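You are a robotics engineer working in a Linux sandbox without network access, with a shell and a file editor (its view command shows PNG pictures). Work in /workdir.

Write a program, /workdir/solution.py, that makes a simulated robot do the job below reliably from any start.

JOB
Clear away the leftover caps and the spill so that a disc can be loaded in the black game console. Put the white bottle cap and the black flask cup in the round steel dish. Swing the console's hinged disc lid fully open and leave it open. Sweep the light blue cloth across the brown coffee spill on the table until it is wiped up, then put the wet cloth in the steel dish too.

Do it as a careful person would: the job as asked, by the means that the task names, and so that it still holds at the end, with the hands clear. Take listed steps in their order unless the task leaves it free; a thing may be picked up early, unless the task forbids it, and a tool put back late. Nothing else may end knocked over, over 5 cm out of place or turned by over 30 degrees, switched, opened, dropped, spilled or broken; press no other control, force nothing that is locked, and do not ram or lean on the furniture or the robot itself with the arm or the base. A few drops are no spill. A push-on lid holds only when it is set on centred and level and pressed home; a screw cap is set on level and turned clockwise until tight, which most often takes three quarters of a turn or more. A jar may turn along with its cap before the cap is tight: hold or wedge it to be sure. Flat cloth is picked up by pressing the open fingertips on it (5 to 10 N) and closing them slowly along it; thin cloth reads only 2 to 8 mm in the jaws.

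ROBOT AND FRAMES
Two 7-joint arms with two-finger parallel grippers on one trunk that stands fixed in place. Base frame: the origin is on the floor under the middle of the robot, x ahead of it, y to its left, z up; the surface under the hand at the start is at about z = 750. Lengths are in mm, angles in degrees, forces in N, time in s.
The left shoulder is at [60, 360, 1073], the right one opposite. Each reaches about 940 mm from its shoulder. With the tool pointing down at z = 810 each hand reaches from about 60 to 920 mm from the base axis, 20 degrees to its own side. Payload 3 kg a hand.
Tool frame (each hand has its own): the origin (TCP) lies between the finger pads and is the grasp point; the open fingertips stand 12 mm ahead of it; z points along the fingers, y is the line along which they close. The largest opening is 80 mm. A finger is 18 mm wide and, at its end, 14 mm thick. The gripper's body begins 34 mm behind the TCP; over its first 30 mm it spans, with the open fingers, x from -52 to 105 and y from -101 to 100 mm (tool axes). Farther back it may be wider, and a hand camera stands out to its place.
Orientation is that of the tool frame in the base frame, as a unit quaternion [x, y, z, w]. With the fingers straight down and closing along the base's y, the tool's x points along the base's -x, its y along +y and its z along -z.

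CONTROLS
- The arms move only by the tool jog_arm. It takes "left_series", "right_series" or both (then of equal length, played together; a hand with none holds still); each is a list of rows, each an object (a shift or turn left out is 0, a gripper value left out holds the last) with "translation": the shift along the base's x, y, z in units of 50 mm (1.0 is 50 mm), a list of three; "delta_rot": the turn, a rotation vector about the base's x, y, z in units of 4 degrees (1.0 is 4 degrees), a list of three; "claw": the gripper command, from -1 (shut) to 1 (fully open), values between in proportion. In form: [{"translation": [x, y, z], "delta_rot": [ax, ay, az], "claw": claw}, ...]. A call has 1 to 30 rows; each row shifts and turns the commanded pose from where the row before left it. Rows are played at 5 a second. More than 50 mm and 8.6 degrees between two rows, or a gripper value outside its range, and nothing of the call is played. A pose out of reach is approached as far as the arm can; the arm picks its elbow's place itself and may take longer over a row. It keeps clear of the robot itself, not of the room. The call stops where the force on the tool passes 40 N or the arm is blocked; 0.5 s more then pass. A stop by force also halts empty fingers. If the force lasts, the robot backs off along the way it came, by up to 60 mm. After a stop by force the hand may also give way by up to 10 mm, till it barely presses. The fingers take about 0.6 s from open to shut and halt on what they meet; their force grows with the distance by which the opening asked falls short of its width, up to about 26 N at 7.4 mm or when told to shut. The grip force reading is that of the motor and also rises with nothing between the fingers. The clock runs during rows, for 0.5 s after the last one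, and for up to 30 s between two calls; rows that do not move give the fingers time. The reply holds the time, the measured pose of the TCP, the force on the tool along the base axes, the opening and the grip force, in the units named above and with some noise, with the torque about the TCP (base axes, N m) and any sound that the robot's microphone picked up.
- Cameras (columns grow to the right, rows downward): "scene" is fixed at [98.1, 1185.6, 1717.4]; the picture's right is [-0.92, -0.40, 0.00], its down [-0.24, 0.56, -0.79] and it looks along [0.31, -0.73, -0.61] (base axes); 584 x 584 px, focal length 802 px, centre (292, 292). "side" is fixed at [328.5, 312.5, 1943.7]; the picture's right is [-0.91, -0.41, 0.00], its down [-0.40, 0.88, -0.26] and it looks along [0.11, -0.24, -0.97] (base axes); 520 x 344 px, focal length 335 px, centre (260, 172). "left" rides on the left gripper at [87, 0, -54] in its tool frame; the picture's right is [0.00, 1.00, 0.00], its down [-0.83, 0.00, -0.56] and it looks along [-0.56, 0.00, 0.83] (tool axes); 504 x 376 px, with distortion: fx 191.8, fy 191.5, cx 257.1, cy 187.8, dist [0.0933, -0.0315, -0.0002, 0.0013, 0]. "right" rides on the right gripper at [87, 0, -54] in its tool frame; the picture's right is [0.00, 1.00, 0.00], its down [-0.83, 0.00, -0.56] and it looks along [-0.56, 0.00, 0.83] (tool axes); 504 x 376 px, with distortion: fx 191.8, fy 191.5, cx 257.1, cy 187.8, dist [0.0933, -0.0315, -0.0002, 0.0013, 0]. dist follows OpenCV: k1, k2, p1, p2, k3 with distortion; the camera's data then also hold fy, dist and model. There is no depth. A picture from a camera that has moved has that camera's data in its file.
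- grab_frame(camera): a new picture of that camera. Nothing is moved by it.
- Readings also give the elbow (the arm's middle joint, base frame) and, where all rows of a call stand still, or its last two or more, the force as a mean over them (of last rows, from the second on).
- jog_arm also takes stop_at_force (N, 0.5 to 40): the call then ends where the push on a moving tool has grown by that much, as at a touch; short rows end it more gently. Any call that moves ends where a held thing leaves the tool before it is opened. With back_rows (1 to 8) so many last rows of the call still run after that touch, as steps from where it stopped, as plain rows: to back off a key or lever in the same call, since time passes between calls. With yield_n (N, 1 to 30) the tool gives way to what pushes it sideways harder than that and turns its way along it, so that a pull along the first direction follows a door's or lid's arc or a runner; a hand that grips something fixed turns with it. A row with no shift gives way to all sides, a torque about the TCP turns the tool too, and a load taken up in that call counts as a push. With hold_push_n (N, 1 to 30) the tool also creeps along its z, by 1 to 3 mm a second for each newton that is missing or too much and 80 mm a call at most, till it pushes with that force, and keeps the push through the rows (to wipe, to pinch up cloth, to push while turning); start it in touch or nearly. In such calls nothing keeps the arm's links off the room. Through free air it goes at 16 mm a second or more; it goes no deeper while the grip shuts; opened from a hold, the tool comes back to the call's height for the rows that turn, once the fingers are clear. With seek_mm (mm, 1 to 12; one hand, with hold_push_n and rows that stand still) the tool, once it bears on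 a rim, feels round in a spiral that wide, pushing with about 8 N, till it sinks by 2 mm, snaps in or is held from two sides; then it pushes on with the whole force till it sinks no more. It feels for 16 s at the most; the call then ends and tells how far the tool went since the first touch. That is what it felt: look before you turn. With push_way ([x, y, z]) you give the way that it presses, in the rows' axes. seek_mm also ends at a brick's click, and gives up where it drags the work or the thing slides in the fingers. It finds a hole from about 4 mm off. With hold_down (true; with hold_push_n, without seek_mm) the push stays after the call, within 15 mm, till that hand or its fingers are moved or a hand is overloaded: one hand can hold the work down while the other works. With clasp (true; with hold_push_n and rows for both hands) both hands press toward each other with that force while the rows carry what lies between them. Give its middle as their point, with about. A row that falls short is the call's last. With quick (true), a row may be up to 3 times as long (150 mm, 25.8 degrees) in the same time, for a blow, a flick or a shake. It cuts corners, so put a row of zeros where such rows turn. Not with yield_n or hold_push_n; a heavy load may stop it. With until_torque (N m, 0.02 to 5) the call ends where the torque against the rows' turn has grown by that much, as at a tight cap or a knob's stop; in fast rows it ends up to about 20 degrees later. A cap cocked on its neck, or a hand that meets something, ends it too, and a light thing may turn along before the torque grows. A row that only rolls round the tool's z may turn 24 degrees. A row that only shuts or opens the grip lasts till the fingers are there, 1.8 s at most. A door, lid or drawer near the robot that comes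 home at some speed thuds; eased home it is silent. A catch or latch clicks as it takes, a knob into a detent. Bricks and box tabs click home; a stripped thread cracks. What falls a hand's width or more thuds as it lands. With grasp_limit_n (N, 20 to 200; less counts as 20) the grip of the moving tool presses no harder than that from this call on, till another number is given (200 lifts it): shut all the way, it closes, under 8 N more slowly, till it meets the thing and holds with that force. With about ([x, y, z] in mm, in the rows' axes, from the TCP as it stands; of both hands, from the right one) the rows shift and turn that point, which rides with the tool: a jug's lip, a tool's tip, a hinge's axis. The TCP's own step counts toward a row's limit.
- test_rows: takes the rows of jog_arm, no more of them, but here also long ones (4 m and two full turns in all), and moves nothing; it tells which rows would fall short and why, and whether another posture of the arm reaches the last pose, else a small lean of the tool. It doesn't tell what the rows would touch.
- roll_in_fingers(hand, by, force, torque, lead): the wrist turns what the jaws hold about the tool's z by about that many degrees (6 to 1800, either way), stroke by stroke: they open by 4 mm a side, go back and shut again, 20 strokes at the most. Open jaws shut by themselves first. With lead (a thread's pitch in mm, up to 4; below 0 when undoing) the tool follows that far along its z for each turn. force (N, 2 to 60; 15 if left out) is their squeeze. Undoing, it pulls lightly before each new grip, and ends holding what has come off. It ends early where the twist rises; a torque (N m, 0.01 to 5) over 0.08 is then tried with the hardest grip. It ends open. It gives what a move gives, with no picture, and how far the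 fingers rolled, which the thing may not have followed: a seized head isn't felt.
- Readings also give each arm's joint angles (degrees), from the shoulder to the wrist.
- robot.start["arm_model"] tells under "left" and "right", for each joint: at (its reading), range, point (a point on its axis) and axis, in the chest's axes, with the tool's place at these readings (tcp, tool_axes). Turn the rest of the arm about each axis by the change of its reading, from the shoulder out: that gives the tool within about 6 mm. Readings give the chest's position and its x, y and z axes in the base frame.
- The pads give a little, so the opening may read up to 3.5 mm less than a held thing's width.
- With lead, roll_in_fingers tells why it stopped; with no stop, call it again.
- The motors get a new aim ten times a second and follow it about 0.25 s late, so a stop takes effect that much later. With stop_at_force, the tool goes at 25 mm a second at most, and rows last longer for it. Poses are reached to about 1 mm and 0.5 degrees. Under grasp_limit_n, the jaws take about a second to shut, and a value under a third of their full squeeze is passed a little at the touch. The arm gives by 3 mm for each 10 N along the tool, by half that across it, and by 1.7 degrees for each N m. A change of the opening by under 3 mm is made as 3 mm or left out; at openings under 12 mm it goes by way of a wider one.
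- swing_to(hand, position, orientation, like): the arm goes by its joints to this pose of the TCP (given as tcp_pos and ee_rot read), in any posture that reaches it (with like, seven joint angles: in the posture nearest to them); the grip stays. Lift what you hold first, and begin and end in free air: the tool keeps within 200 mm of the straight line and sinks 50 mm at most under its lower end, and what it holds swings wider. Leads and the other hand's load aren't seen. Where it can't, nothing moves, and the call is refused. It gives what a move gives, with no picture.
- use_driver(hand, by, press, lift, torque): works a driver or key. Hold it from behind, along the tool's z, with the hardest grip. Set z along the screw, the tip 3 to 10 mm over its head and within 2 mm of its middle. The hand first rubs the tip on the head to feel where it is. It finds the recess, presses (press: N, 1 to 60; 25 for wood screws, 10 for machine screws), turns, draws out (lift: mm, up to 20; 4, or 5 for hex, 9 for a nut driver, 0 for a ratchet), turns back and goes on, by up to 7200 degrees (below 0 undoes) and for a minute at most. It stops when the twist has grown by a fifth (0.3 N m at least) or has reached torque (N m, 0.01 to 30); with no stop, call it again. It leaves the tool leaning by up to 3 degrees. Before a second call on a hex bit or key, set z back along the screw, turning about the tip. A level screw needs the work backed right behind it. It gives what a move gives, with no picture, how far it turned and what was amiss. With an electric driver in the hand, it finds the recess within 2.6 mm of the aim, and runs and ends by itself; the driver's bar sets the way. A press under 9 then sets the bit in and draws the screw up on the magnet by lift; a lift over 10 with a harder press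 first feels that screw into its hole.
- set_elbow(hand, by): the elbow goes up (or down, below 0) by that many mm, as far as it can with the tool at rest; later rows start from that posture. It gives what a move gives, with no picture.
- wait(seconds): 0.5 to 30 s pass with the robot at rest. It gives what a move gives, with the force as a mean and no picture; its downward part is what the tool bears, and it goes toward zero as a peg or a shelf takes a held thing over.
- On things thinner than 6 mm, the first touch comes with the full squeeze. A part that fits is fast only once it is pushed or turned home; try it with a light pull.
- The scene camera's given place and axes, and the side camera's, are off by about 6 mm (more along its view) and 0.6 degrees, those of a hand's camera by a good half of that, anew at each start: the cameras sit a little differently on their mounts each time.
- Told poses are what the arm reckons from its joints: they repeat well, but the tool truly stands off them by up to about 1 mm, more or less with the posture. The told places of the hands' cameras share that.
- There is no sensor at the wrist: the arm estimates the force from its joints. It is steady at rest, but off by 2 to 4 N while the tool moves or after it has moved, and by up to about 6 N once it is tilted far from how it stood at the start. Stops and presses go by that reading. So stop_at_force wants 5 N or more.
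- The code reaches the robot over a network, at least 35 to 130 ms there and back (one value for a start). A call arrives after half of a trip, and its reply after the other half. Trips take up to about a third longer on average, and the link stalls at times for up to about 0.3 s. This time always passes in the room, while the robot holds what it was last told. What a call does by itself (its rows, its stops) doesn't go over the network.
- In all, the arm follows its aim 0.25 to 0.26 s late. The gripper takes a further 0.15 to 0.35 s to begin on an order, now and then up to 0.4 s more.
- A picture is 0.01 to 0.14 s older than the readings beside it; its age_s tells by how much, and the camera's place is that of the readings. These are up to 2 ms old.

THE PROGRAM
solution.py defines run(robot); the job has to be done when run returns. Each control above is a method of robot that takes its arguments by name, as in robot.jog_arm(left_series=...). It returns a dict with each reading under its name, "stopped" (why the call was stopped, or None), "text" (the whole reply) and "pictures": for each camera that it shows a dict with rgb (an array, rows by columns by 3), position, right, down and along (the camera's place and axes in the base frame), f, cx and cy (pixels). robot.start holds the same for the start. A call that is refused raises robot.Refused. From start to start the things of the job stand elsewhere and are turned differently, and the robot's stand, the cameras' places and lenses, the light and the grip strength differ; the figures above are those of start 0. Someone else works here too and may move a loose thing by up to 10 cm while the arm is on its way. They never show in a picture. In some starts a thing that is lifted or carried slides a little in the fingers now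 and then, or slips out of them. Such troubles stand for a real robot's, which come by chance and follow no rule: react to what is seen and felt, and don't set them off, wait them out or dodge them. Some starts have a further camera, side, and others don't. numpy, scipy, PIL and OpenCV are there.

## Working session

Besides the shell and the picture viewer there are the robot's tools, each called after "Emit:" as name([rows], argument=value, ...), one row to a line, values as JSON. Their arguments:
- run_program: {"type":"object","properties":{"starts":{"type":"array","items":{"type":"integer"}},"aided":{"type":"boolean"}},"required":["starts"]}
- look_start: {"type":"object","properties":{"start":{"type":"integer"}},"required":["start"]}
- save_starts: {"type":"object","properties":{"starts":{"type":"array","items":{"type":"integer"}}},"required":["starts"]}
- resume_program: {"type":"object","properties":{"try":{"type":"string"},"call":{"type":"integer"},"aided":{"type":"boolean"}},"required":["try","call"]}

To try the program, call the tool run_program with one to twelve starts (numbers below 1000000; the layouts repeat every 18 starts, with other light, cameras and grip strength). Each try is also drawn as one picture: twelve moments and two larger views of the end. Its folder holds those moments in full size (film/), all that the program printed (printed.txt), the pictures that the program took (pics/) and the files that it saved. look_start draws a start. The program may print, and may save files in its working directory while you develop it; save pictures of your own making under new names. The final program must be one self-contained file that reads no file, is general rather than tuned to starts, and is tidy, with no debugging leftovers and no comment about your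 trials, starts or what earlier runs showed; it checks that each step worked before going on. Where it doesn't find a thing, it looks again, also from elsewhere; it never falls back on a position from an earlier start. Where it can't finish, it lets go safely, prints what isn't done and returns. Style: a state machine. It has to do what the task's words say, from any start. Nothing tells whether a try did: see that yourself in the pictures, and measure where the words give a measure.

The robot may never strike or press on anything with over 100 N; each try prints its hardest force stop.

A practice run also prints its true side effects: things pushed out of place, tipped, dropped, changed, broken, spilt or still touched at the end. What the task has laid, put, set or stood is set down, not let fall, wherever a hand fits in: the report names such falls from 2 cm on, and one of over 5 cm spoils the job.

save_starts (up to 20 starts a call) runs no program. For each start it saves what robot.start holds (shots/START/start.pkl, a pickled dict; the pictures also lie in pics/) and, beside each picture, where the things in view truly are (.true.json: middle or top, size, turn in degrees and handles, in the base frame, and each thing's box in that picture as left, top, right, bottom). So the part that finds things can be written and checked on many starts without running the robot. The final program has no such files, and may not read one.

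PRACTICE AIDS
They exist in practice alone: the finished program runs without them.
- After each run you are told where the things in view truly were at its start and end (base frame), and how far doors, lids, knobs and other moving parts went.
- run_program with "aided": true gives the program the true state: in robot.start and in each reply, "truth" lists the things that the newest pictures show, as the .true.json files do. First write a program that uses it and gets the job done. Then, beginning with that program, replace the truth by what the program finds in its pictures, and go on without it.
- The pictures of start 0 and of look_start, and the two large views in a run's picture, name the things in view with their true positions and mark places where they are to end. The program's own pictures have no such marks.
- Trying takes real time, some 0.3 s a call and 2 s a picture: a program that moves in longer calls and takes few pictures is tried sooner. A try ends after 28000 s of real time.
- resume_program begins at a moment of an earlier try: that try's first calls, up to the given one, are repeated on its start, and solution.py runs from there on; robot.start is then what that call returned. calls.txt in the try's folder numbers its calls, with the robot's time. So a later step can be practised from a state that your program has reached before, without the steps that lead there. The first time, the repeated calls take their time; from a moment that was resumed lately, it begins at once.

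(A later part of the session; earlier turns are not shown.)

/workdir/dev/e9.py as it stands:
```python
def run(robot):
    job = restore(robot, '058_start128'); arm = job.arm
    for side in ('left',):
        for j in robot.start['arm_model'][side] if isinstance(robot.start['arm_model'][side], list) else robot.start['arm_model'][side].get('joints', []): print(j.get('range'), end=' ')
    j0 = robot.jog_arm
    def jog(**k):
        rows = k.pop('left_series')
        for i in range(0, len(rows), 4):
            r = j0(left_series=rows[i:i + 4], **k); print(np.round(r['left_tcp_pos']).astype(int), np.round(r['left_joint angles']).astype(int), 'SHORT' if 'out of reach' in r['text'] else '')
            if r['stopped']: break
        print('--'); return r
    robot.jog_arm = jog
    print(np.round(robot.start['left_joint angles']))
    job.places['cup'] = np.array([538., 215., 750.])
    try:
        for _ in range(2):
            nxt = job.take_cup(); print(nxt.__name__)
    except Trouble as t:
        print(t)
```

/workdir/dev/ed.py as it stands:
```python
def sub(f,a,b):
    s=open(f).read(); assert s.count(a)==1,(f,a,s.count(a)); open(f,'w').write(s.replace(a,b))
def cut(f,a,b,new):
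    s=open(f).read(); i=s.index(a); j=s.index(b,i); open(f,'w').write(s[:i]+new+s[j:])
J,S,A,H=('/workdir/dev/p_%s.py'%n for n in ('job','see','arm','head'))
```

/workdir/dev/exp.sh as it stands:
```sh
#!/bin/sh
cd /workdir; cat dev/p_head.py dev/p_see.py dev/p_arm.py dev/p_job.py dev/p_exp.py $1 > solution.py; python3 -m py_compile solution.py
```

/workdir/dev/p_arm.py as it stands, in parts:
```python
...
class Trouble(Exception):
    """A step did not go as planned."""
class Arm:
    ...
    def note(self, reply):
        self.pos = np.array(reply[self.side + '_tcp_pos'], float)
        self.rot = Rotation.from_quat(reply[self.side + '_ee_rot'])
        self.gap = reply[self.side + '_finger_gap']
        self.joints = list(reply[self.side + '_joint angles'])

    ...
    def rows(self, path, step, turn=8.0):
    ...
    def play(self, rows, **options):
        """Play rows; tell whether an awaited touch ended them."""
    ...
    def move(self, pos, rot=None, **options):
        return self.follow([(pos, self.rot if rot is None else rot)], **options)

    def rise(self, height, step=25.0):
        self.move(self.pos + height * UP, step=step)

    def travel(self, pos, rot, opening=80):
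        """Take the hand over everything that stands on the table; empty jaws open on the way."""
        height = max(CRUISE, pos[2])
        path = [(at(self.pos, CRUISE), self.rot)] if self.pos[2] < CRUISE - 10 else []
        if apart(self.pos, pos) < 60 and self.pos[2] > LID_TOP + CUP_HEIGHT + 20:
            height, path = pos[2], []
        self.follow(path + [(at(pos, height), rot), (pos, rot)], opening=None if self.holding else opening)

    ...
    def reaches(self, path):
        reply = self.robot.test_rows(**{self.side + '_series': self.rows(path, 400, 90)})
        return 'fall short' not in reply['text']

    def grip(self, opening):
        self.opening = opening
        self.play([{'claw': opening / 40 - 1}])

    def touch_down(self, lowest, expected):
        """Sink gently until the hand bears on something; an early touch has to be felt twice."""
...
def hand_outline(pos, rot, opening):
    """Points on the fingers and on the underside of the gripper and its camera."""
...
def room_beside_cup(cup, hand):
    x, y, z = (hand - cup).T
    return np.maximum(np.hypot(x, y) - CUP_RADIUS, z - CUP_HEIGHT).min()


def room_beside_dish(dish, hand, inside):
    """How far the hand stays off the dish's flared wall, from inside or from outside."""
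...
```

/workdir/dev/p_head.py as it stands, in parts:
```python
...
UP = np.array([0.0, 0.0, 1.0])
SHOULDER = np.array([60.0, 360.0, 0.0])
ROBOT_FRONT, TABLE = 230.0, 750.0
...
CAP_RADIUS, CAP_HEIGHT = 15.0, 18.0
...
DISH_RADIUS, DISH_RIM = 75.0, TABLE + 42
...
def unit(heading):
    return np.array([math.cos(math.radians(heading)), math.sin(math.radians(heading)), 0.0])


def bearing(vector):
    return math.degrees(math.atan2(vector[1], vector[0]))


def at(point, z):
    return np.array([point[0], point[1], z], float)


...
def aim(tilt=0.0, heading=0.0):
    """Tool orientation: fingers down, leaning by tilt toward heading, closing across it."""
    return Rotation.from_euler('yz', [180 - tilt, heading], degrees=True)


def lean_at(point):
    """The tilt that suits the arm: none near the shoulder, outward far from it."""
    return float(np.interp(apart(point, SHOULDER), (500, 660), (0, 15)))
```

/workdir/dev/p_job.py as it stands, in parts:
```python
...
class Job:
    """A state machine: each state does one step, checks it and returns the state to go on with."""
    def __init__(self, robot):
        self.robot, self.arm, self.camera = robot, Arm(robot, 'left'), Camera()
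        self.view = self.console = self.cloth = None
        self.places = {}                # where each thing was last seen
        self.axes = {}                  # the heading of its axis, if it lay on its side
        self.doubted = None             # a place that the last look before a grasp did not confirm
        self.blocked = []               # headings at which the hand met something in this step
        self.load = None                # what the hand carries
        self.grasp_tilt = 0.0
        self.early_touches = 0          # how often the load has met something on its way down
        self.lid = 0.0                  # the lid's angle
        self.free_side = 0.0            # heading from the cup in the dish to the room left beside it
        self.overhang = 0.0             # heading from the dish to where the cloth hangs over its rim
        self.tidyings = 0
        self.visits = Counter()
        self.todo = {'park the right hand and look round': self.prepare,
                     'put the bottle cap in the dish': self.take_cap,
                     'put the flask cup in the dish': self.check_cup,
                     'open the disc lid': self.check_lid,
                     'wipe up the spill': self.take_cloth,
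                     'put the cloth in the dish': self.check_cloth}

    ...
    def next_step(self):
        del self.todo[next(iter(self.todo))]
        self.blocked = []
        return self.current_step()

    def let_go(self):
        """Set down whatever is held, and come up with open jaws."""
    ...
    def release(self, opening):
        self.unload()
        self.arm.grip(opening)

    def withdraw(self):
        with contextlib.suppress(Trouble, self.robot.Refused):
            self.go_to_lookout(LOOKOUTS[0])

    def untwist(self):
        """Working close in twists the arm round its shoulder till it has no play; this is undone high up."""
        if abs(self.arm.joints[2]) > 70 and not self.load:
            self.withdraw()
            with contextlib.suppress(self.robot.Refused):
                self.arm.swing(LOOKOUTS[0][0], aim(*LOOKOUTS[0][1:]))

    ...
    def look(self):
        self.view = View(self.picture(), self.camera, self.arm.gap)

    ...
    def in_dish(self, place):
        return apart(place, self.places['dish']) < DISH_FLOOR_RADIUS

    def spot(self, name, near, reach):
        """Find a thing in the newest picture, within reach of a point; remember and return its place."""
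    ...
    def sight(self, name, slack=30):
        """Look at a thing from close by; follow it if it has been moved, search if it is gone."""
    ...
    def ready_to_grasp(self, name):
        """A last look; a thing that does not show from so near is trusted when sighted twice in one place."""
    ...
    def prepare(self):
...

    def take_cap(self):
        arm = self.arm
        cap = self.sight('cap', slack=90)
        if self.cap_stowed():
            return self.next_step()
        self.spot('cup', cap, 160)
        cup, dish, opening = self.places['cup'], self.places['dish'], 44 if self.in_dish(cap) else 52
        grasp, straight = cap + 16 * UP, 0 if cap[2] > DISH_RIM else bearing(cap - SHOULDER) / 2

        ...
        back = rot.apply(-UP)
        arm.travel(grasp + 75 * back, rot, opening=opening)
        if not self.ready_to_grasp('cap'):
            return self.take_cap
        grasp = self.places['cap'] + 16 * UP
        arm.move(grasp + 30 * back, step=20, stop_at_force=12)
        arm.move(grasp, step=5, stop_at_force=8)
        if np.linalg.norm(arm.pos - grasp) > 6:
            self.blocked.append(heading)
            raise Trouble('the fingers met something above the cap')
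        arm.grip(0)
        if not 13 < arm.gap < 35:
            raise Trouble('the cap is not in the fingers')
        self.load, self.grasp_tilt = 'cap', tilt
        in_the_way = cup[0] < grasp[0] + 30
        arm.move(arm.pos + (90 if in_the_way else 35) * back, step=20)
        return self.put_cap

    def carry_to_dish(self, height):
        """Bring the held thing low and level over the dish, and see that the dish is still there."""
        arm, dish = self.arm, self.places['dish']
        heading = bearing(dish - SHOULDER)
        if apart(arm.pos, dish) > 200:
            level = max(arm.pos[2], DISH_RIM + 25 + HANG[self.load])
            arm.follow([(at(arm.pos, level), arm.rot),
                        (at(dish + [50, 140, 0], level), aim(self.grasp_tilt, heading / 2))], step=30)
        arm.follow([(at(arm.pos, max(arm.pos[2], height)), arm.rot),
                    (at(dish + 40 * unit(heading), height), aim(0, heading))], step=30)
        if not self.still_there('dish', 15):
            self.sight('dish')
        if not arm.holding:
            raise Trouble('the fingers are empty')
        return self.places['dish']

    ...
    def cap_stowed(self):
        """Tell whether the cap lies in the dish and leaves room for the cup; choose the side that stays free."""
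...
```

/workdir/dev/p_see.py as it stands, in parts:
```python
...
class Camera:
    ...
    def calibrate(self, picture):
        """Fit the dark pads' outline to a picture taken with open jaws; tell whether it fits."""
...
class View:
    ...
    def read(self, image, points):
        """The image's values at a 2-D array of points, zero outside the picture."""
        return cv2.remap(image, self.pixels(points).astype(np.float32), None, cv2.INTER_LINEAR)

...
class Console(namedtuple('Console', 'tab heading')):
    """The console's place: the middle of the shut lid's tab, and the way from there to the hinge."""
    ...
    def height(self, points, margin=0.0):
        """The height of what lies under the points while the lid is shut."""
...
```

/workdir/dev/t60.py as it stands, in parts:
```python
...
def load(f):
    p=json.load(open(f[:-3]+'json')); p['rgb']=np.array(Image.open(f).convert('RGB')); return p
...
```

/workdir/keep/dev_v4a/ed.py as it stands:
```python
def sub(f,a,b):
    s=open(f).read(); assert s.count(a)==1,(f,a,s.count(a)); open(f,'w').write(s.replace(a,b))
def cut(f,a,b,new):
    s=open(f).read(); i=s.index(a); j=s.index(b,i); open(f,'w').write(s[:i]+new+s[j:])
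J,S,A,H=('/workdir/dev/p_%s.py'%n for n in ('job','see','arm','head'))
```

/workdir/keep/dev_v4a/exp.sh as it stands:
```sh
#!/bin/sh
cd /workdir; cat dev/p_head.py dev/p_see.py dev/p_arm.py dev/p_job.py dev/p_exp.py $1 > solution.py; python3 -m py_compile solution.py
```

View /workdir/view/a.png

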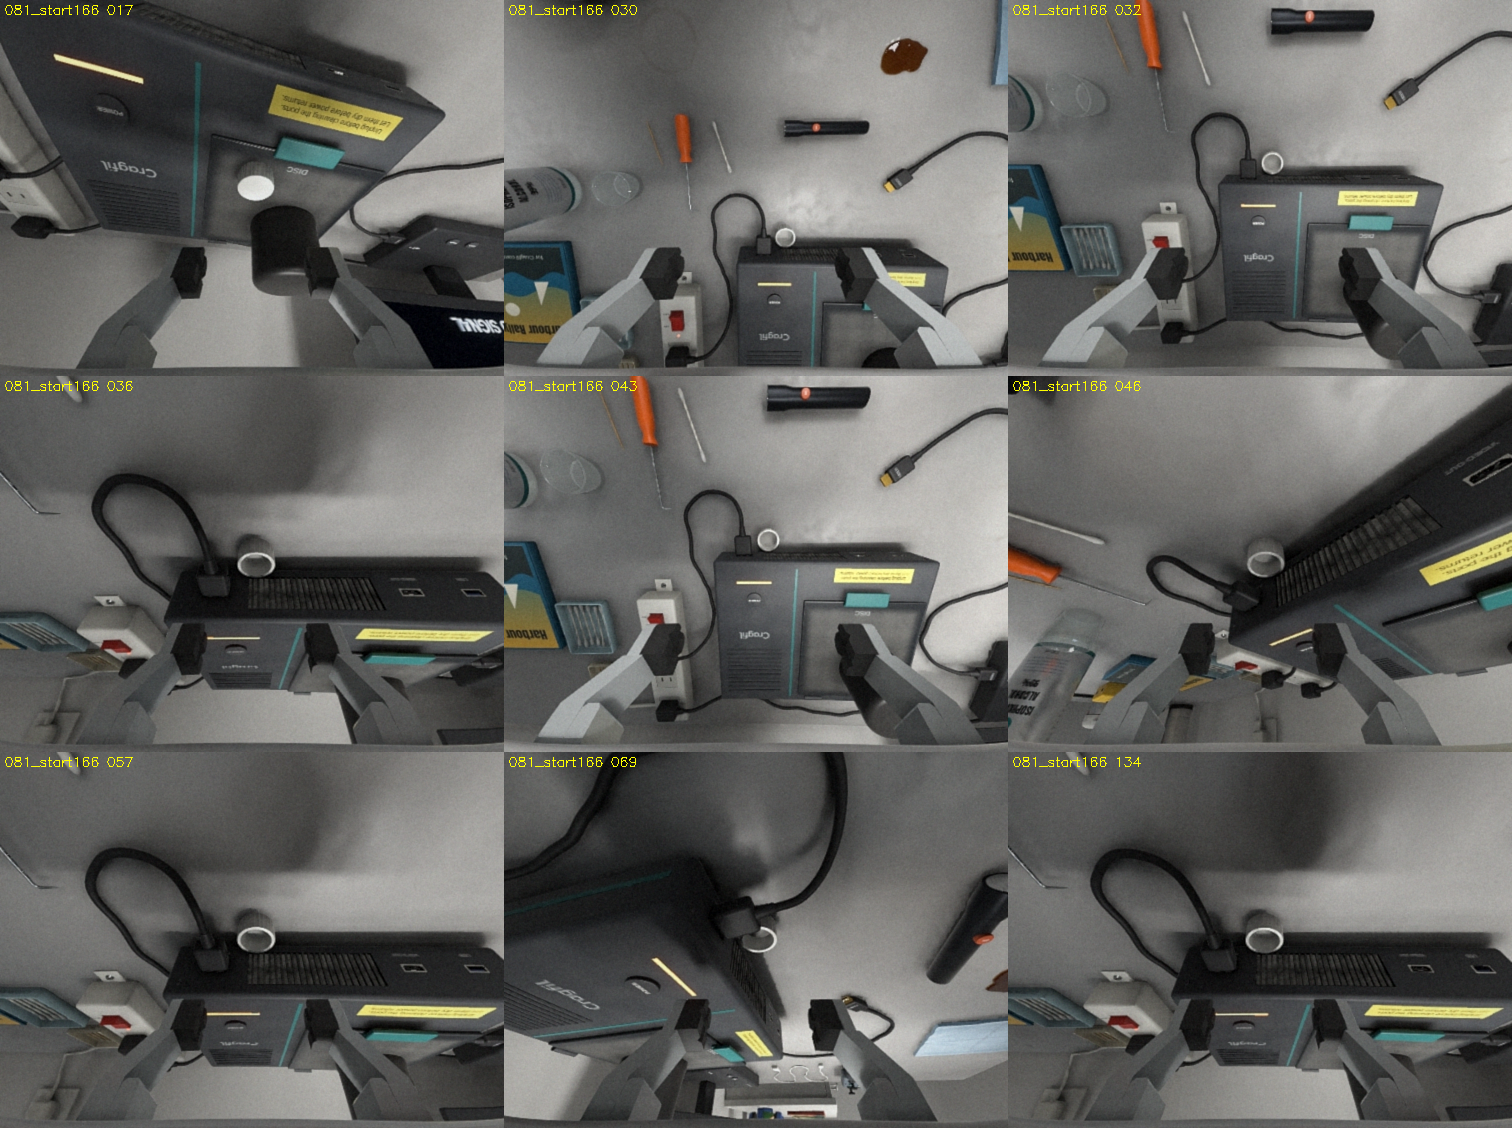

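```bash
cd /workdir && python3 - <<'E'
exec(open('/workdir/dev/ed.py').read())
a=open(J).read()
i=a.index("    def take_cap"); k=a.index("    def carry_to_dish")
a=a[:i]+'''    def aim_at_cap(self, pos, opening):
        """The tilt and heading that leave the hand most room at the cap, within the arm's reach."""
        cap, cup, dish, axis = self.places['cap'], self.places['cup'], self.places['dish'], self.axes['cap']
        straight = 0 if cap[2] > DISH_RIM else bearing(cap - SHOULDER) / 2

        def merit(choice):
            tilt, heading = choice
            hand = hand_outline(pos, aim(tilt, heading), opening)
            room = min(6, room_beside_cup(cup, hand), room_beside_dish(dish, hand, self.in_dish(cap)))
            snags = int(np.any(hand[:, 2] < self.console.height(hand, 3)))
            snags += sum(o == opening and abs(h - heading) < 35 for o, h in self.blocked)
            clutter = self.view.read(self.view.log, hand[None, :16]).std() if cap[2] < TABLE + 1 else 0
            askew = 0 if axis is None else abs((heading - axis + 45) % 90 - 45)
            awkward = 0.04 * askew + 0.05 * abs(tilt - 0.8 * lean_at(cap)) + 0.01 * abs(heading - straight)
            return room - 4 * snags - 8 * clutter - awkward

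        choices = sorted(itertools.product((-12, 0, 12, 20, 28), range(-75, 76, 15)), key=merit, reverse=True)
        return next((choice for choice in choices[:12] if self.arm.reaches([(pos, aim(*choice))])), choices[0])

    def take_cap(self):
        arm = self.arm
        cap = self.sight('cap', slack=90)
        if self.cap_stowed():
            return self.next_step()
        self.spot('cup', cap, 160)
        grasp, opening = cap + 16 * UP, 44 if self.in_dish(cap) else 52
        tilt, heading = self.aim_at_cap(grasp, opening)
        rot = aim(tilt, heading)
        back = rot.apply(-UP)
        arm.travel(grasp + 75 * back, rot, opening=opening)
        if not self.ready_to_grasp('cap'):
            return self.take_cap
        grasp = self.places['cap'] + 16 * UP
        arm.move(grasp + 30 * back, step=20, stop_at_force=12)
        arm.move(grasp, step=5, stop_at_force=8)
        if np.linalg.norm(arm.pos - grasp) > 6:
            self.blocked.append((opening, heading))
            arm.move(grasp + 75 * back, step=15)
            return self.free_cap if len(self.blocked) > 1 and cap[2] < TABLE + 1 else self.take_cap
        arm.grip(0)
        if not 13 < arm.gap < 35:
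            raise Trouble('the cap is not in the fingers')
        self.load, self.grasp_tilt = 'cap', tilt
        in_the_way = self.places['cup'][0] < grasp[0] + 30
        arm.move(arm.pos + (90 if in_the_way else 35) * back, step=20)
        return self.put_cap

    def free_cap(self):
        """A cap in a nook too narrow for the open jaws is drawn onto bare table under the shut fingertips."""
        arm, cap = self.arm, self.sight('cap', slack=90)

        def clutter(heading):
            lane = cap + np.array([ahead * unit(heading) + aside * unit(heading + 90)
                                   for ahead in range(20, 90, 5) for aside in (-18, -9, 0, 9, 18)])
            barred = (self.console.height(lane) > TABLE) | (lane[:, 0] < ROBOT_FRONT + 30)
            return self.view.read(self.view.log, lane[None]).std() + barred.mean()

        way = unit(min(range(0, 360, 10), key=clutter))
        top = cap + 3 * way + (CAP_HEIGHT if self.axes['cap'] is None else 2 * CAP_RADIUS) * UP
        tilt, heading = self.aim_at_cap(top + 12 * UP, 0)
        rot = aim(tilt, heading)
        back = rot.apply(-UP)
        arm.travel(top + 75 * back, rot, opening=0)
        if not arm.move(top + 22 * back, step=10, stop_at_force=9):
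            arm.move(top + 4 * back, step=3, stop_at_force=5.5)
        if (arm.pos - top) @ back > 20:
            self.blocked.append((0, heading))
            raise Trouble('the fingers met something above the cap')
        arm.move(arm.pos + 55 * way, step=5, hold_push_n=6)
        arm.move(arm.pos + 60 * back, step=15)
        self.places['cap'], self.blocked = cap + 40 * way, []
        return self.take_cap

'''+a[k:]
open(J,'w').write(a)
sub(J,"""        self.blocked = []               # headings at which the hand met something in this step""","""        self.blocked = []               # openings and headings at which the hand met something in this step""")
sub(J,"""            self.blocked.append(heading)
            raise Trouble('the hand met something above the cloth')""","""            self.blocked.append((opening, heading))
            raise Trouble('the hand met something above the cloth')""")
E
grep -n "blocked" dev/p_job.py | cut -c1-110
cat > dev/e16.py <<'E'
def run(robot):
    job = Job(robot)
    for k in list(job.todo)[2:]: del job.todo[k]
    f0, a0 = job.free_cap, job.aim_at_cap
    def free_cap():
        try: return f0()
        finally: print('free ->', job.arm.pos, [(t['centre'], t.get('tilt')) for t in robot.grab_frame(camera='left')['truth'] if t['name'] == 'bottle cap'])
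    def aim_at_cap(p, o):
        r = a0(p, o); print('aim', p.round(), o, r, job.axes['cap']); return r
    job.free_cap, job.aim_at_cap = free_cap, aim_at_cap
    job.run()
E
dev/exp.sh dev/e16.py
```

```text
20:        self.blocked = []               # openings and headings at which the hand met something in this ste
56:        self.blocked = []
246:            snags += sum(o == opening and abs(h - heading) < 35 for o, h in self.blocked)
272:            self.blocked.append((opening, heading))
274:            return self.free_cap if len(self.blocked) > 1 and cap[2] < TABLE + 1 else self.take_cap
302:            self.blocked.append((0, heading))
306:        self.places['cap'], self.blocked = cap + 40 * way, []
508:        arm, heading = self.arm, heading + (0, 45, -45)[len(self.blocked) % 3]
514:            self.blocked.append((opening, heading))
```

Emit:
resume_program(try="081_start166", call=24, aided=true)

```text
start 166: the program ran to its end; ended at 222 s after 118 calls; force stops 0; side effects: none; picture: runs/082_start166/film.png
truly, at the start (base frame, mm): bottle cap middle [750.0, 120.0, 819.0], turned -90.0 degrees; steel parts dish middle [290.0, -217.0, 771.0], turned 156.0 degrees; flask cup middle [820.0, 170.0, 844.0], turned -90.0 degrees; disc lid middle [796.0, 153.0, 809.0], turned to -0.0 degrees (shut 0.0, open 100.0); microfibre cloth middle [350.0, 378.0, 753.0], its own corners [[254.0, 461.0, 754.0], [266.0, 283.0, 753.0], [445.0, 295.0, 755.0], [434.0, 474.0, 753.0]], 100% lying open; hook pick middle [545.0, -105.0, 758.0], turned 1.0 degrees; cotton bud middle [520.0, -58.0, 752.0], turned 17.0 degrees; torch button middle [495.0, 70.0, 770.0], slid to -0.0 (shut 0.0, open 2.0); alcohol bottle middle [582.0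, -292.0, 846.0], turned -156.0 degrees; wooden toothpick middle [515.0, -152.0, 751.0], turned 13.0 degrees; pocket torch middle [495.0, 85.0, 760.0], turned -90.0 degrees; console power plug middle [657.0, 2.0, 779.0], turned -90.0 degrees; small glass dish middle [575.0, -195.0, 767.0], turned -90.0 degrees; console power button middle [722.0, 16.0, 807.0], slid to -0.0 (shut 0.0, open 2.0); console power cord middle [692.0, -54.0, 763.0]
truly, at the end (base frame, mm): bottle cap middle [329.0, -223.0, 773.0], turned -157.0 degrees; steel parts dish middle [290.0, -217.0, 771.0], turned 156.0 degrees; flask cup middle [820.0, 170.0, 844.0], turned -90.0 degrees; disc lid middle [796.0, 153.0, 809.0], turned to -0.0 degrees (shut 0.0, open 100.0); microfibre cloth middle [350.0, 378.0, 753.0], its own corners [[254.0, 461.0, 754.0], [266.0, 283.0, 753.0], [445.0, 295.0, 755.0], [434.0, 474.0, 753.0]], 100% lying open; flowered mug middle [559.0, -670.0, 802.0], turned -132.0 degrees; torch button middle [495.0, 70.0, 770.0], slid to -0.0 (shut 0.0, open 2.0); console video plug middle [565.0, 197.0, 755.0], turned -140.0 degrees; pocket torch middle [495.0, 85.0, 760.0], turned -90.0 degrees; alcohol bottle middle [582.0, -292.0, 846.0], turned -156.0 degrees
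truly, parts that move: disc lid turns from 0 (shut) to 100 (open) degrees: -0 at the start, -0 to -0 on the way, -0 at the end; torch button slides from 0 (shut) to 2 (open) mm: -0 at the start, -0 to -0 on the way, -0 at the end; console power button slides from 0 (shut) to 2 (open) mm: -0 at the start, -0 to -0 on the way, -0 at the end; power strip switch turns from -12 (shut) to 12 (open) degrees: 12 at the start, 12 to 12 on the way, 12 at the end; port spring tab turns from 0 (shut) to 16 (open) degrees: 15 at the start, 15 to 15 on the way, 15 at the end; blue case lid turns from 0 (shut) to 178 (open) degrees: -0 at the start, -0 to -0 on the way, -0 at the end
aim [650.  34. 766.] 52 (12, 0) None
aim [650.  34. 766.] 52 (12, 0) None
aim [648.  36. 780.] 0 (12, -30) None
free -> [606.1  71.2 765.1] [([651.0, 36.0, 759.0], 180)]
free_cap: the left hand did not get to [603.0, 72.0, 781.0]
aim [649.  35. 766.] 52 (12, -45) None
aim [647.  38. 780.] 0 (12, 0) None
free -> [607.6  86.1 825.5] [([654.0, 44.0, 759.0], 180)]
aim [652.  43. 766.] 52 (12, 0) None
aim [652.  44. 766.] 52 (12, -45) None
aim [649.  46. 780.] 0 (12, 15) None
free -> [607.8  80.9 764.6] [([642.0, 55.0, 765.0], 90)]
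free_cap: the left hand did not get to [605.0, 80.0, 781.0]
aim [642.  54. 766.] 52 (12, 0) 165
aim [639.  55. 792.] 0 (12, -15) 345
free -> [579.5  85.7 838.5] [([631.0, 63.0, 759.0], 0)]
aim [630.  63. 766.] 52 (12, 0) None
All done.
```

```bash
cd /workdir && cat > dev/e17.py <<'E'
def run(robot):
    job = Job(robot); arm = job.arm
    def cap():
        return [(np.array(t['centre']), t.get('tilt')) for t in robot.grab_frame(camera='left')['truth'] if t['name'] == 'bottle cap'][0]
    way = unit(150); c = cap()[0]
    for tilt, push, opening in ((12, 6, 0), (0, 6, 0), (0, 14, 0), (-10, 6, 0), (0, 6, 8)):
        rot = aim(tilt, 0); back = rot.apply(-UP); top = at(c + 2 * way, TABLE + 18)
        arm.travel(top + 60 * back, rot, opening=opening)
        arm.move(top + 22 * back, step=10, stop_at_force=9)
        t = arm.move(top + 4 * back, step=3, stop_at_force=5.5); a = round((arm.pos - top) @ back, 1)
        r = robot.jog_arm(left_series=[{}] * 5 + arm.rows([(arm.pos + 12 * way, arm.rot)], 2), hold_push_n=push); arm.note(r)
        b = round((arm.pos - top) @ back, 1); arm.move(arm.pos + 70 * back)
        n, tl = cap(); print(tilt, push, opening, t, a, b, r['left_force'], c, '->', n, tl); c = n
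E
dev/exp.sh dev/e17.py
```

```text
(no output)
```

Emit:
resume_program(try="081_start166", call=24, aided=true)

```text
start 166: the program crashed; ended at 38 s after 1 calls; force stops 0; side effects: none; picture: runs/083_start166/film.png
truly, at the start (base frame, mm): bottle cap middle [750.0, 120.0, 819.0], turned -90.0 degrees; steel parts dish middle [290.0, -217.0, 771.0], turned 156.0 degrees; flask cup middle [820.0, 170.0, 844.0], turned -90.0 degrees; disc lid middle [796.0, 153.0, 809.0], turned to -0.0 degrees (shut 0.0, open 100.0); microfibre cloth middle [350.0, 378.0, 753.0], its own corners [[254.0, 461.0, 754.0], [266.0, 283.0, 753.0], [445.0, 295.0, 755.0], [434.0, 474.0, 753.0]], 100% lying open; hook pick middle [545.0, -105.0, 758.0], turned 1.0 degrees; cotton bud middle [520.0, -58.0, 752.0], turned 17.0 degrees; torch button middle [495.0, 70.0, 770.0], slid to -0.0 (shut 0.0, open 2.0); alcohol bottle middle [582.0, -292.0, 846.0], turned -156.0 degrees; wooden toothpick middle [515.0, -152.0, 751.0], turned 13.0 degrees; pocket torch middle [495.0, 85.0, 760.0], turned -90.0 degrees; console power plug middle [657.0, 2.0, 779.0], turned -90.0 degrees; small glass dish middle [575.0, -195.0, 767.0], turned -90.0 degrees; console power button middle [722.0, 16.0, 807.0], slid to -0.0 (shut 0.0, open 2.0); console power cord middle [692.0, -54.0, 763.0]
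truly, at the end (base frame, mm): 
truly, parts that move: disc lid turns from 0 (shut) to 100 (open) degrees: -0 at the start, -0 to -0 on the way, -0 at the end; torch button slides from 0 (shut) to 2 (open) mm: -0 at the start, -0 to -0 on the way, -0 at the end; console power button slides from 0 (shut) to 2 (open) mm: -0 at the start, -0 to -0 on the way, -0 at the end
Traceback (most recent call last):
  File "solution.py", line 1164, in run
    way = unit(150); c = cap()[0]
                         ~~~^^
  File "solution.py", line 1163, in cap
    return [(np.array(t['centre']), t.get('tilt')) for t in robot.grab_frame(camera='left')['truth'] if t['name'] == 'bottle cap'][0]
           ~~~~~~~~~~~~~~~~~~~~~~~~~~~~~~~~~~~~~~~~~~~~~~~~~~~~~~~~~~~~~~~~~~~~~~~~~~~~~~~~~~~~~~~~~~~~~~~~~~~~~~~~~~~~~~~~~~~~~~~^^^
IndexError: list index out of range
```

```bash
cd /workdir && sed -i "s|way = unit(150); c = cap()\[0\]|way = unit(150); c = np.array([650., 34, 759])|; s|arm.move(arm.pos + 70 \* back)|arm.move(arm.pos + 70 * back, opening=60)|" dev/e17.py && dev/exp.sh dev/e17.py
```

```text
(no output)
```

Emit:
resume_program(try="081_start166", call=24, aided=true)

```text
start 166: the program crashed; ended at 49 s after 6 calls; force stops 0; side effects: none; picture: runs/084_start166/film.png
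truly, at the start (base frame, mm): bottle cap middle [750.0, 120.0, 819.0], turned -90.0 degrees; steel parts dish middle [290.0, -217.0, 771.0], turned 156.0 degrees; flask cup middle [820.0, 170.0, 844.0], turned -90.0 degrees; disc lid middle [796.0, 153.0, 809.0], turned to -0.0 degrees (shut 0.0, open 100.0); microfibre cloth middle [350.0, 378.0, 753.0], its own corners [[254.0, 461.0, 754.0], [266.0, 283.0, 753.0], [445.0, 295.0, 755.0], [434.0, 474.0, 753.0]], 100% lying open; hook pick middle [545.0, -105.0, 758.0], turned 1.0 degrees; cotton bud middle [520.0, -58.0, 752.0], turned 17.0 degrees; torch button middle [495.0, 70.0, 770.0], slid to -0.0 (shut 0.0, open 2.0); alcohol bottle middle [582.0, -292.0, 846.0], turned -156.0 degrees; wooden toothpick middle [515.0, -152.0, 751.0], turned 13.0 degrees; pocket torch middle [495.0, 85.0, 760.0], turned -90.0 degrees; console power plug middle [657.0, 2.0, 779.0], turned -90.0 degrees; small glass dish middle [575.0, -195.0, 767.0], turned -90.0 degrees; console power button middle [722.0, 16.0, 807.0], slid to -0.0 (shut 0.0, open 2.0); console power cord middle [692.0, -54.0, 763.0]
truly, at the end (base frame, mm): 
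truly, parts that move: disc lid turns from 0 (shut) to 100 (open) degrees: -0 at the start, -0 to -0 on the way, -0 at the end; torch button slides from 0 (shut) to 2 (open) mm: -0 at the start, -0 to -0 on the way, -0 at the end; console power button slides from 0 (shut) to 2 (open) mm: -0 at the start, -0 to -0 on the way, -0 at the end; power strip switch turns from -12 (shut) to 12 (open) degrees: 12 at the start, 12 to 12 on the way, 12 at the end
Traceback (most recent call last):
  File "solution.py", line 1172, in run
    n, tl = cap(); print(tilt, push, opening, t, a, b, r['left_force'], c, '->', n, tl); c = n
            ~~~^^
  File "solution.py", line 1163, in cap
    return [(np.array(t['centre']), t.get('tilt')) for t in robot.grab_frame(camera='left')['truth'] if t['name'] == 'bottle cap'][0]
           ~~~~~~~~~~~~~~~~~~~~~~~~~~~~~~~~~~~~~~~~~~~~~~~~~~~~~~~~~~~~~~~~~~~~~~~~~~~~~~~~~~~~~~~~~~~~~~~~~~~~~~~~~~~~~~~~~~~~~~~^^^
IndexError: list index out of range
```

```bash
cd /workdir && cat > dev/e17.py <<'E'
def loadpic(f):
    p = json.load(open(f[:-3] + 'json')); p['rgb'] = np.array(Image.open(f).convert('RGB')); return p
def setup166(robot):
    job = Job(robot); job.camera.calibrate(loadpic('/workdir/runs/081_start166/pics/004_left.png'))
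    job.console = Console(np.array([716., 153, 817]), 0); job.places = {'dish': np.array([290., -217, 0]), 'cap': np.array([650., 34, 750]), 'cup': np.array([820., 170, 811])}
    job.arm.first_joints = [-11.7, -17.8, -1.8, 121.2, -0.6, 76.6, -13.3]
    return job
def run(robot):
    job = setup166(robot); arm = job.arm
    way = unit(150); c = job.sight('cap')
    for tilt, push, opening in ((12, 6, 0), (0, 6, 0), (0, 14, 0), (-10, 6, 0), (0, 6, 8)):
        rot = aim(tilt, 0); back = rot.apply(-UP); top = at(c + 2 * way, TABLE + 18)
        arm.travel(top + 60 * back, rot, opening=opening)
        arm.move(top + 22 * back, step=10, stop_at_force=9)
        t = arm.move(top + 4 * back, step=3, stop_at_force=5.5); a = round((arm.pos - top) @ back, 1)
        r = robot.jog_arm(left_series=[{}] * 5 + arm.rows([(arm.pos + 12 * way, arm.rot)], 2), hold_push_n=push); arm.note(r)
        b = round((arm.pos - top) @ back, 1); job.look(); arm.move(arm.pos + 70 * back, opening=60)
        n = job.sight('cap'); print(tilt, push, opening, t, a, b, r['left_force'], (n - c).round(1), job.axes['cap']); c = n
E
dev/exp.sh dev/e17.py
```

```text
(no output)
```

Emit:
resume_program(try="081_start166", call=24)

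```text
start 166: the program ran to its end; ended at 101 s after 42 calls; force stops 1, the hardest at 40 N; side effects: none; picture: runs/085_start166/film.png
truly, at the start (base frame, mm): bottle cap middle [750.0, 120.0, 819.0], turned -90.0 degrees; steel parts dish middle [290.0, -217.0, 771.0], turned 156.0 degrees; flask cup middle [820.0, 170.0, 844.0], turned -90.0 degrees; disc lid middle [796.0, 153.0, 809.0], turned to -0.0 degrees (shut 0.0, open 100.0); microfibre cloth middle [350.0, 378.0, 753.0], its own corners [[254.0, 461.0, 754.0], [266.0, 283.0, 753.0], [445.0, 295.0, 755.0], [434.0, 474.0, 753.0]], 100% lying open; hook pick middle [545.0, -105.0, 758.0], turned 1.0 degrees; cotton bud middle [520.0, -58.0, 752.0], turned 17.0 degrees; torch button middle [495.0, 70.0, 770.0], slid to -0.0 (shut 0.0, open 2.0); alcohol bottle middle [582.0, -292.0, 846.0], turned -156.0 degrees; wooden toothpick middle [515.0, -152.0, 751.0], turned 13.0 degrees; pocket torch middle [495.0, 85.0, 760.0], turned -90.0 degrees; console power plug middle [657.0, 2.0, 779.0], turned -90.0 degrees; small glass dish middle [575.0, -195.0, 767.0], turned -90.0 degrees; console power button middle [722.0, 16.0, 807.0], slid to -0.0 (shut 0.0, open 2.0); console power cord middle [692.0, -54.0, 763.0]
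truly, at the end (base frame, mm): bottle cap middle [617.0, 55.0, 759.0], turned -95.0 degrees; steel parts dish middle [290.0, -217.0, 771.0], turned 156.0 degrees; flask cup middle [820.0, 170.0, 844.0], turned -90.0 degrees; disc lid middle [796.0, 153.0, 809.0], turned to -0.0 degrees (shut 0.0, open 100.0); microfibre cloth middle [350.0, 378.0, 753.0], its own corners [[254.0, 461.0, 754.0], [266.0, 283.0, 753.0], [445.0, 295.0, 755.0], [434.0, 474.0, 753.0]], 100% lying open; console power button middle [722.0, 16.0, 807.0], slid to -0.0 (shut 0.0, open 2.0); console power plug middle [657.0, 2.0, 779.0], turned -90.0 degrees; console power cord middle [692.0, -54.0, 763.0]; game console middle [780.0, 100.0, 778.0], turned -90.0 degrees; torch button middle [495.0, 70.0, 770.0], slid to -0.0 (shut 0.0, open 2.0); power strip switch middle [772.0, -125.0, 783.0], turned to 12.0 degrees (shut -12.0, open 12.0); pocket torch middle [495.0, 85.0, 760.0], turned -90.0 degrees; cotton bud middle [520.0, -58.0, 752.0], turned 17.0 degrees; console mains plug middle [825.0, -118.0, 785.0], turned -90.0 degrees; console video plug middle [565.0, 197.0, 755.0], turned -140.0 degrees; hook pick middle [545.0, -105.0, 758.0], turned 1.0 degrees
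truly, parts that move: disc lid turns from 0 (shut) to 100 (open) degrees: -0 at the start, -0 to -0 on the way, -0 at the end; torch button slides from 0 (shut) to 2 (open) mm: -0 at the start, -0 to -0 on the way, -0 at the end; console power button slides from 0 (shut) to 2 (open) mm: -0 at the start, -0 to -0 on the way, -0 at the end; power strip switch turns from -12 (shut) to 12 (open) degrees: 12 at the start, 12 to 12 on the way, 12 at the end; port spring tab turns from 0 (shut) to 16 (open) degrees: 15 at the start, 15 to 15 on the way, 15 at the end
12 6 0 True 13.6 14.4 [1.6, -0.5, 0.8] [-0.8  0.8 -0. ] None
0 6 0 True 11.8 11.8 [1.6, 0.3, 4.4] [-7.4  5.2  0. ] None
0 14 0 True 12.0 11.7 [3.2, -3.1, 14.0] [-7.3  4.5  0. ] None
-10 6 0 True 13.4 11.5 [3.9, -1.1, 4.5] [-10.    5.1   0. ] None
0 6 8 True 11.7 12.0 [2.2, -1.7, 6.4] [-8.3  5.1 -0. ] None
```

```bash
cd /workdir && sed -n 24,42p runs/085_start166/calls.txt | tr '\n' ';'; python3 - <<'E'
a=open('/workdir/dev/e17.py').read()
a=a.replace("    way = unit(150); c = job","""    j0 = robot.jog_arm
    def jog(**k):
        r = j0(**k)
        if r['stopped']: print('   STOP', [x for x in k if 'series' not in x], r['stopped'][:150], r['left_tcp_pos'], r['left_force'])
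        return r
    robot.jog_arm = jog
    way = unit(150); c = job""").replace("((12, 6, 0), (0, 6, 0), (0, 14, 0), (-10, 6, 0), (0, 6, 8))","((12, 6, 0), (0, 6, 0), (0, 14, 0), (-10, 6, 0))")
open('/workdir/dev/e17.py','w').write(a)
E
dev/exp.sh dev/e17.py
```

```text
24 38.0 s grab_frame;25 39.8 s jog_arm;26 39.9 s grab_frame;27 41.6 s jog_arm;28 43.8 s jog_arm;29 45.5 s jog_arm;30 48.7 s jog_arm;31 48.8 s grab_frame;32 50.0 s jog_arm;33 52.3 s jog_arm;34 52.4 s grab_frame;35 54.1 s jog_arm;36 56.2 s jog_arm;37 57.9 s jog_arm;38 60.8 s jog_arm;39 60.9 s grab_frame;40 62.4 s jog_arm;41 64.5 s jog_arm;42 64.6 s grab_frame;
```

Emit:
resume_program(try="081_start166", call=24)

```text
start 166: the program ran to its end; ended at 89 s after 34 calls; force stops 0; side effects: none; picture: runs/086_start166/film.png
truly, at the start (base frame, mm): bottle cap middle [750.0, 120.0, 819.0], turned -90.0 degrees; steel parts dish middle [290.0, -217.0, 771.0], turned 156.0 degrees; flask cup middle [820.0, 170.0, 844.0], turned -90.0 degrees; disc lid middle [796.0, 153.0, 809.0], turned to -0.0 degrees (shut 0.0, open 100.0); microfibre cloth middle [350.0, 378.0, 753.0], its own corners [[254.0, 461.0, 754.0], [266.0, 283.0, 753.0], [445.0, 295.0, 755.0], [434.0, 474.0, 753.0]], 100% lying open; hook pick middle [545.0, -105.0, 758.0], turned 1.0 degrees; cotton bud middle [520.0, -58.0, 752.0], turned 17.0 degrees; torch button middle [495.0, 70.0, 770.0], slid to -0.0 (shut 0.0, open 2.0); alcohol bottle middle [582.0, -292.0, 846.0], turned -156.0 degrees; wooden toothpick middle [515.0, -152.0, 751.0], turned 13.0 degrees; pocket torch middle [495.0, 85.0, 760.0], turned -90.0 degrees; console power plug middle [657.0, 2.0, 779.0], turned -90.0 degrees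; small glass dish middle [575.0, -195.0, 767.0], turned -90.0 degrees; console power button middle [722.0, 16.0, 807.0], slid to -0.0 (shut 0.0, open 2.0); console power cord middle [692.0, -54.0, 763.0]
truly, at the end (base frame, mm): bottle cap middle [628.0, 55.0, 759.0], turned -68.0 degrees; steel parts dish middle [290.0, -217.0, 771.0], turned 156.0 degrees; flask cup middle [820.0, 170.0, 844.0], turned -90.0 degrees; disc lid middle [796.0, 153.0, 809.0], turned to -0.0 degrees (shut 0.0, open 100.0); microfibre cloth middle [350.0, 378.0, 753.0], its own corners [[254.0, 461.0, 754.0], [266.0, 283.0, 753.0], [445.0, 295.0, 755.0], [434.0, 474.0, 753.0]], 100% lying open; console power button middle [722.0, 16.0, 807.0], slid to -0.0 (shut 0.0, open 2.0); console power plug middle [657.0, 2.0, 779.0], turned -90.0 degrees; console power cord middle [692.0, -54.0, 763.0]; game console middle [780.0, 100.0, 778.0], turned -90.0 degrees; torch button middle [495.0, 70.0, 770.0], slid to -0.0 (shut 0.0, open 2.0); power strip switch middle [772.0, -125.0, 783.0], turned to 12.0 degrees (shut -12.0, open 12.0); pocket torch middle [495.0, 85.0, 760.0], turned -90.0 degrees; cotton bud middle [520.0, -58.0, 752.0], turned 17.0 degrees; console mains plug middle [825.0, -118.0, 785.0], turned -90.0 degrees; console video plug middle [565.0, 197.0, 755.0], turned -140.0 degrees; hook pick middle [545.0, -105.0, 758.0], turned 1.0 degrees
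truly, parts that move: disc lid turns from 0 (shut) to 100 (open) degrees: -0 at the start, -0 to -0 on the way, -0 at the end; torch button slides from 0 (shut) to 2 (open) mm: -0 at the start, -0 to -0 on the way, -0 at the end; console power button slides from 0 (shut) to 2 (open) mm: -0 at the start, -0 to -0 on the way, -0 at the end; power strip switch turns from -12 (shut) to 12 (open) degrees: 12 at the start, 12 to 12 on the way, 12 at the end
   STOP ['stop_at_force'] stopped in row 5 (left hand): the force on the tool changed by as much as was asked; the commanded pose now lies on the row's line, as far along as th [645.4, 34.9, 781.4] [0.8, -0.4, 1.1]
12 6 0 True 13.7 16.3 [3.1, -4.6, 7.6] [0.3 7.  0. ] None
   STOP ['stop_at_force'] stopped in row 5 (left hand): the force on the tool changed by as much as was asked; the commanded pose now lies on the row's line, as far along as th [649.0, 42.0, 779.9] [2.5, 0.9, 3.1]
0 6 0 True 11.9 11.6 [3.6, -0.3, 4.4] [-8.9  5.7  0. ] None
   STOP ['stop_at_force'] stopped in row 6 (left hand): the force on the tool changed by as much as was asked; the commanded pose now lies on the row's line, as far along as th [639.7, 47.9, 780.0] [-1.2, -0.7, 1.5]
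0 14 0 True 12.0 11.6 [5.7, -3.7, 13.6] [-6.   3.3  0. ] None
   STOP ['stop_at_force'] stopped in row 6 (left hand): the force on the tool changed by as much as was asked; the commanded pose now lies on the row's line, as far along as th [636.3, 50.3, 781.1] [0.6, -1.2, 2.2]
-10 6 0 True 13.4 11.5 [3.0, -1.3, 4.5] [-9.3  5.2  0. ] None
```

```bash
cd /workdir && python3 - <<'E'
exec(open('/workdir/dev/ed.py').read())
sub(J,"def aim_at_cap(self, pos, opening):","def aim_at_cap(self, pos, opening, tilts):")
sub(J,"itertools.product((-12, 0, 12, 20, 28), range(-75, 76, 15))","itertools.product(tilts, range(-75, 76, 15))")
sub(J,"self.aim_at_cap(grasp, opening)","self.aim_at_cap(grasp, opening, (-12, 0, 12, 20, 28))")
a=open(J).read()
i=a.index("        top = cap + 3 * way"); k=a.index("        self.places['cap'], self.blocked = cap + 40 * way, []")
a=a[:i]+'''        pos = cap + 3 * way + (12 + (CAP_HEIGHT if self.axes['cap'] is None else 2 * CAP_RADIUS)) * UP
        tilt, heading = self.aim_at_cap(pos, 0, (0,))
        arm.travel(pos + 60 * UP, aim(tilt, heading), opening=0)
        if not arm.move(pos + 10 * UP, step=10, stop_at_force=9):
            arm.touch_down(pos[2] - 8, pos[2])
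        if arm.pos[2] > pos[2] + 6:
            self.blocked.append((0, heading))
            raise Trouble('the fingers met something above the cap')
        arm.play([{}] * 5 + arm.rows([(arm.pos + 55 * way, arm.rot)], 3), hold_push_n=6, stop_at_force=15)
        arm.rise(60, step=15)
'''+a[k:]
open(J,'w').write(a)
E
python3 - <<'E'
a=open('/workdir/dev/e17.py').read()
a=a[:a.index('def run')]+'''
def watch(job):
    f0, a0 = job.free_cap, job.aim_at_cap
    def aim_at_cap(p, o, t):
        r = a0(p, o, t); print('  aim', p.round(), o, r, job.axes['cap']); return r
    job.aim_at_cap = aim_at_cap
def run(robot):
    job = setup166(robot); watch(job)
    del job.todo[next(iter(job.todo))]
    for k in list(job.todo)[1:]: del job.todo[k]
    job.prepare = job.take_cap
    job.run()
'''
open('/workdir/dev/e18.py','w').write(a)
E
dev/exp.sh dev/e18.py
```

```text
(no output)
```

Emit:
resume_program(try="081_start166", call=24)

```text
start 166: the program ran to its end; ended at 109 s after 45 calls; force stops 0; side effects: none; picture: runs/087_start166/film.png
truly, at the start (base frame, mm): bottle cap middle [750.0, 120.0, 819.0], turned -90.0 degrees; steel parts dish middle [290.0, -217.0, 771.0], turned 156.0 degrees; flask cup middle [820.0, 170.0, 844.0], turned -90.0 degrees; disc lid middle [796.0, 153.0, 809.0], turned to -0.0 degrees (shut 0.0, open 100.0); microfibre cloth middle [350.0, 378.0, 753.0], its own corners [[254.0, 461.0, 754.0], [266.0, 283.0, 753.0], [445.0, 295.0, 755.0], [434.0, 474.0, 753.0]], 100% lying open; hook pick middle [545.0, -105.0, 758.0], turned 1.0 degrees; cotton bud middle [520.0, -58.0, 752.0], turned 17.0 degrees; torch button middle [495.0, 70.0, 770.0], slid to -0.0 (shut 0.0, open 2.0); alcohol bottle middle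 [582.0, -292.0, 846.0], turned -156.0 degrees; wooden toothpick middle [515.0, -152.0, 751.0], turned 13.0 degrees; pocket torch middle [495.0, 85.0, 760.0], turned -90.0 degrees; console power plug middle [657.0, 2.0, 779.0], turned -90.0 degrees; small glass dish middle [575.0, -195.0, 767.0], turned -90.0 degrees; console power button middle [722.0, 16.0, 807.0], slid to -0.0 (shut 0.0, open 2.0); console power cord middle [692.0, -54.0, 763.0]
truly, at the end (base frame, mm): bottle cap middle [318.0, -221.0, 773.0], turned -84.0 degrees; steel parts dish middle [290.0, -217.0, 771.0], turned 156.0 degrees; flask cup middle [820.0, 170.0, 844.0], turned -90.0 degrees; disc lid middle [796.0, 153.0, 809.0], turned to -0.0 degrees (shut 0.0, open 100.0); microfibre cloth middle [350.0, 378.0, 753.0], its own corners [[254.0, 461.0, 754.0], [266.0, 283.0, 753.0], [445.0, 295.0, 755.0], [434.0, 474.0, 753.0]], 100% lying open; flowered mug middle [559.0, -670.0, 802.0], turned -132.0 degrees; torch button middle [495.0, 70.0, 770.0], slid to -0.0 (shut 0.0, open 2.0); console video plug middle [565.0, 197.0, 755.0], turned -140.0 degrees; pocket torch middle [495.0, 85.0, 760.0], turned -90.0 degrees; alcohol bottle middle [582.0, -292.0, 846.0], turned -156.0 degrees
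truly, parts that move: disc lid turns from 0 (shut) to 100 (open) degrees: -0 at the start, -0 to -0 on the way, -0 at the end; torch button slides from 0 (shut) to 2 (open) mm: -0 at the start, -0 to -0 on the way, -0 at the end; console power button slides from 0 (shut) to 2 (open) mm: -0 at the start, -0 to -0 on the way, -0 at the end; power strip switch turns from -12 (shut) to 12 (open) degrees: 12 at the start, 12 to 12 on the way, 12 at the end; blue case lid turns from 0 (shut) to 178 (open) degrees: -0 at the start, -0 to -0 on the way, -0 at the end
  aim [650.  34. 766.] 52 (12, 0) None
  aim [650.  34. 766.] 52 (12, 0) None
  aim [648.  37. 780.] 0 (0, 0) None
  aim [626.  79. 766.] 52 (12, -15) None
put_cap: stopped in row 8 (left hand): the held thing left the tool; the commanded pose is now the measured one
All done.
```

```bash
cd /workdir && cat > dev/e19.py <<'E'
def plant(job, free, nook):
    arm = job.arm
    job.cap_stowed = lambda: False
    while not job.load: job.take_cap()
    del job.cap_stowed
    arm.travel(at(free, 830), aim(job.grasp_tilt, 0)); arm.move(at(free, 780), step=10); arm.touch_down(760, 766); job.release(50); arm.rise(60)
    c = job.sight('cap'); way = unit(bearing(at(nook, 0) - at(c, 0)))
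    arm.travel(c - 4 * way + 80 * UP, aim(0, 0), opening=0); arm.move(c - 4 * way + 40 * UP, step=10); arm.touch_down(772, 780)
    arm.play([{}] * 5 + arm.rows([(at(nook, arm.pos[2]) - way, arm.rot)], 3), hold_push_n=6, stop_at_force=9); arm.rise(70, step=15)
    job.places['cap'] = at(nook, TABLE)
def run(robot):
    job = Job(robot); job.prepare(); a0 = job.aim_at_cap
    def aim_at_cap(p, o, t):
        r = a0(p, o, t); print('  aim', p.round(), o, r, job.axes['cap']); return r
    job.next_step = lambda: None
    d = job.places['dish']
    for free, nook in (((615, 110), (654, 85)), ((610, 95), (654, 150)), (d + 130 * unit(30), d + 79 * unit(30)), ((560, 140), (521, 135)), (d + 135 * unit(110), d + 79 * unit(110)), ((590, 10), (556, -40))):
        try: plant(job, free, nook)
        except Trouble as t: print('plant', t); job.let_go()
        print('nook', np.round(nook)); job.aim_at_cap = aim_at_cap; state, n = job.take_cap, 0; job.blocked = []
        while state and n < 14:
            n += 1
            try: job.untwist(); state = state()
            except Trouble as t: print('  ', state.__name__, t); job.let_go(); state = job.take_cap
        print('  done' if not state else '  FAILED', n); job.aim_at_cap = a0
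        if state: break
    job.withdraw()
E
dev/exp.sh dev/e19.py
```

```text
(no output)
```

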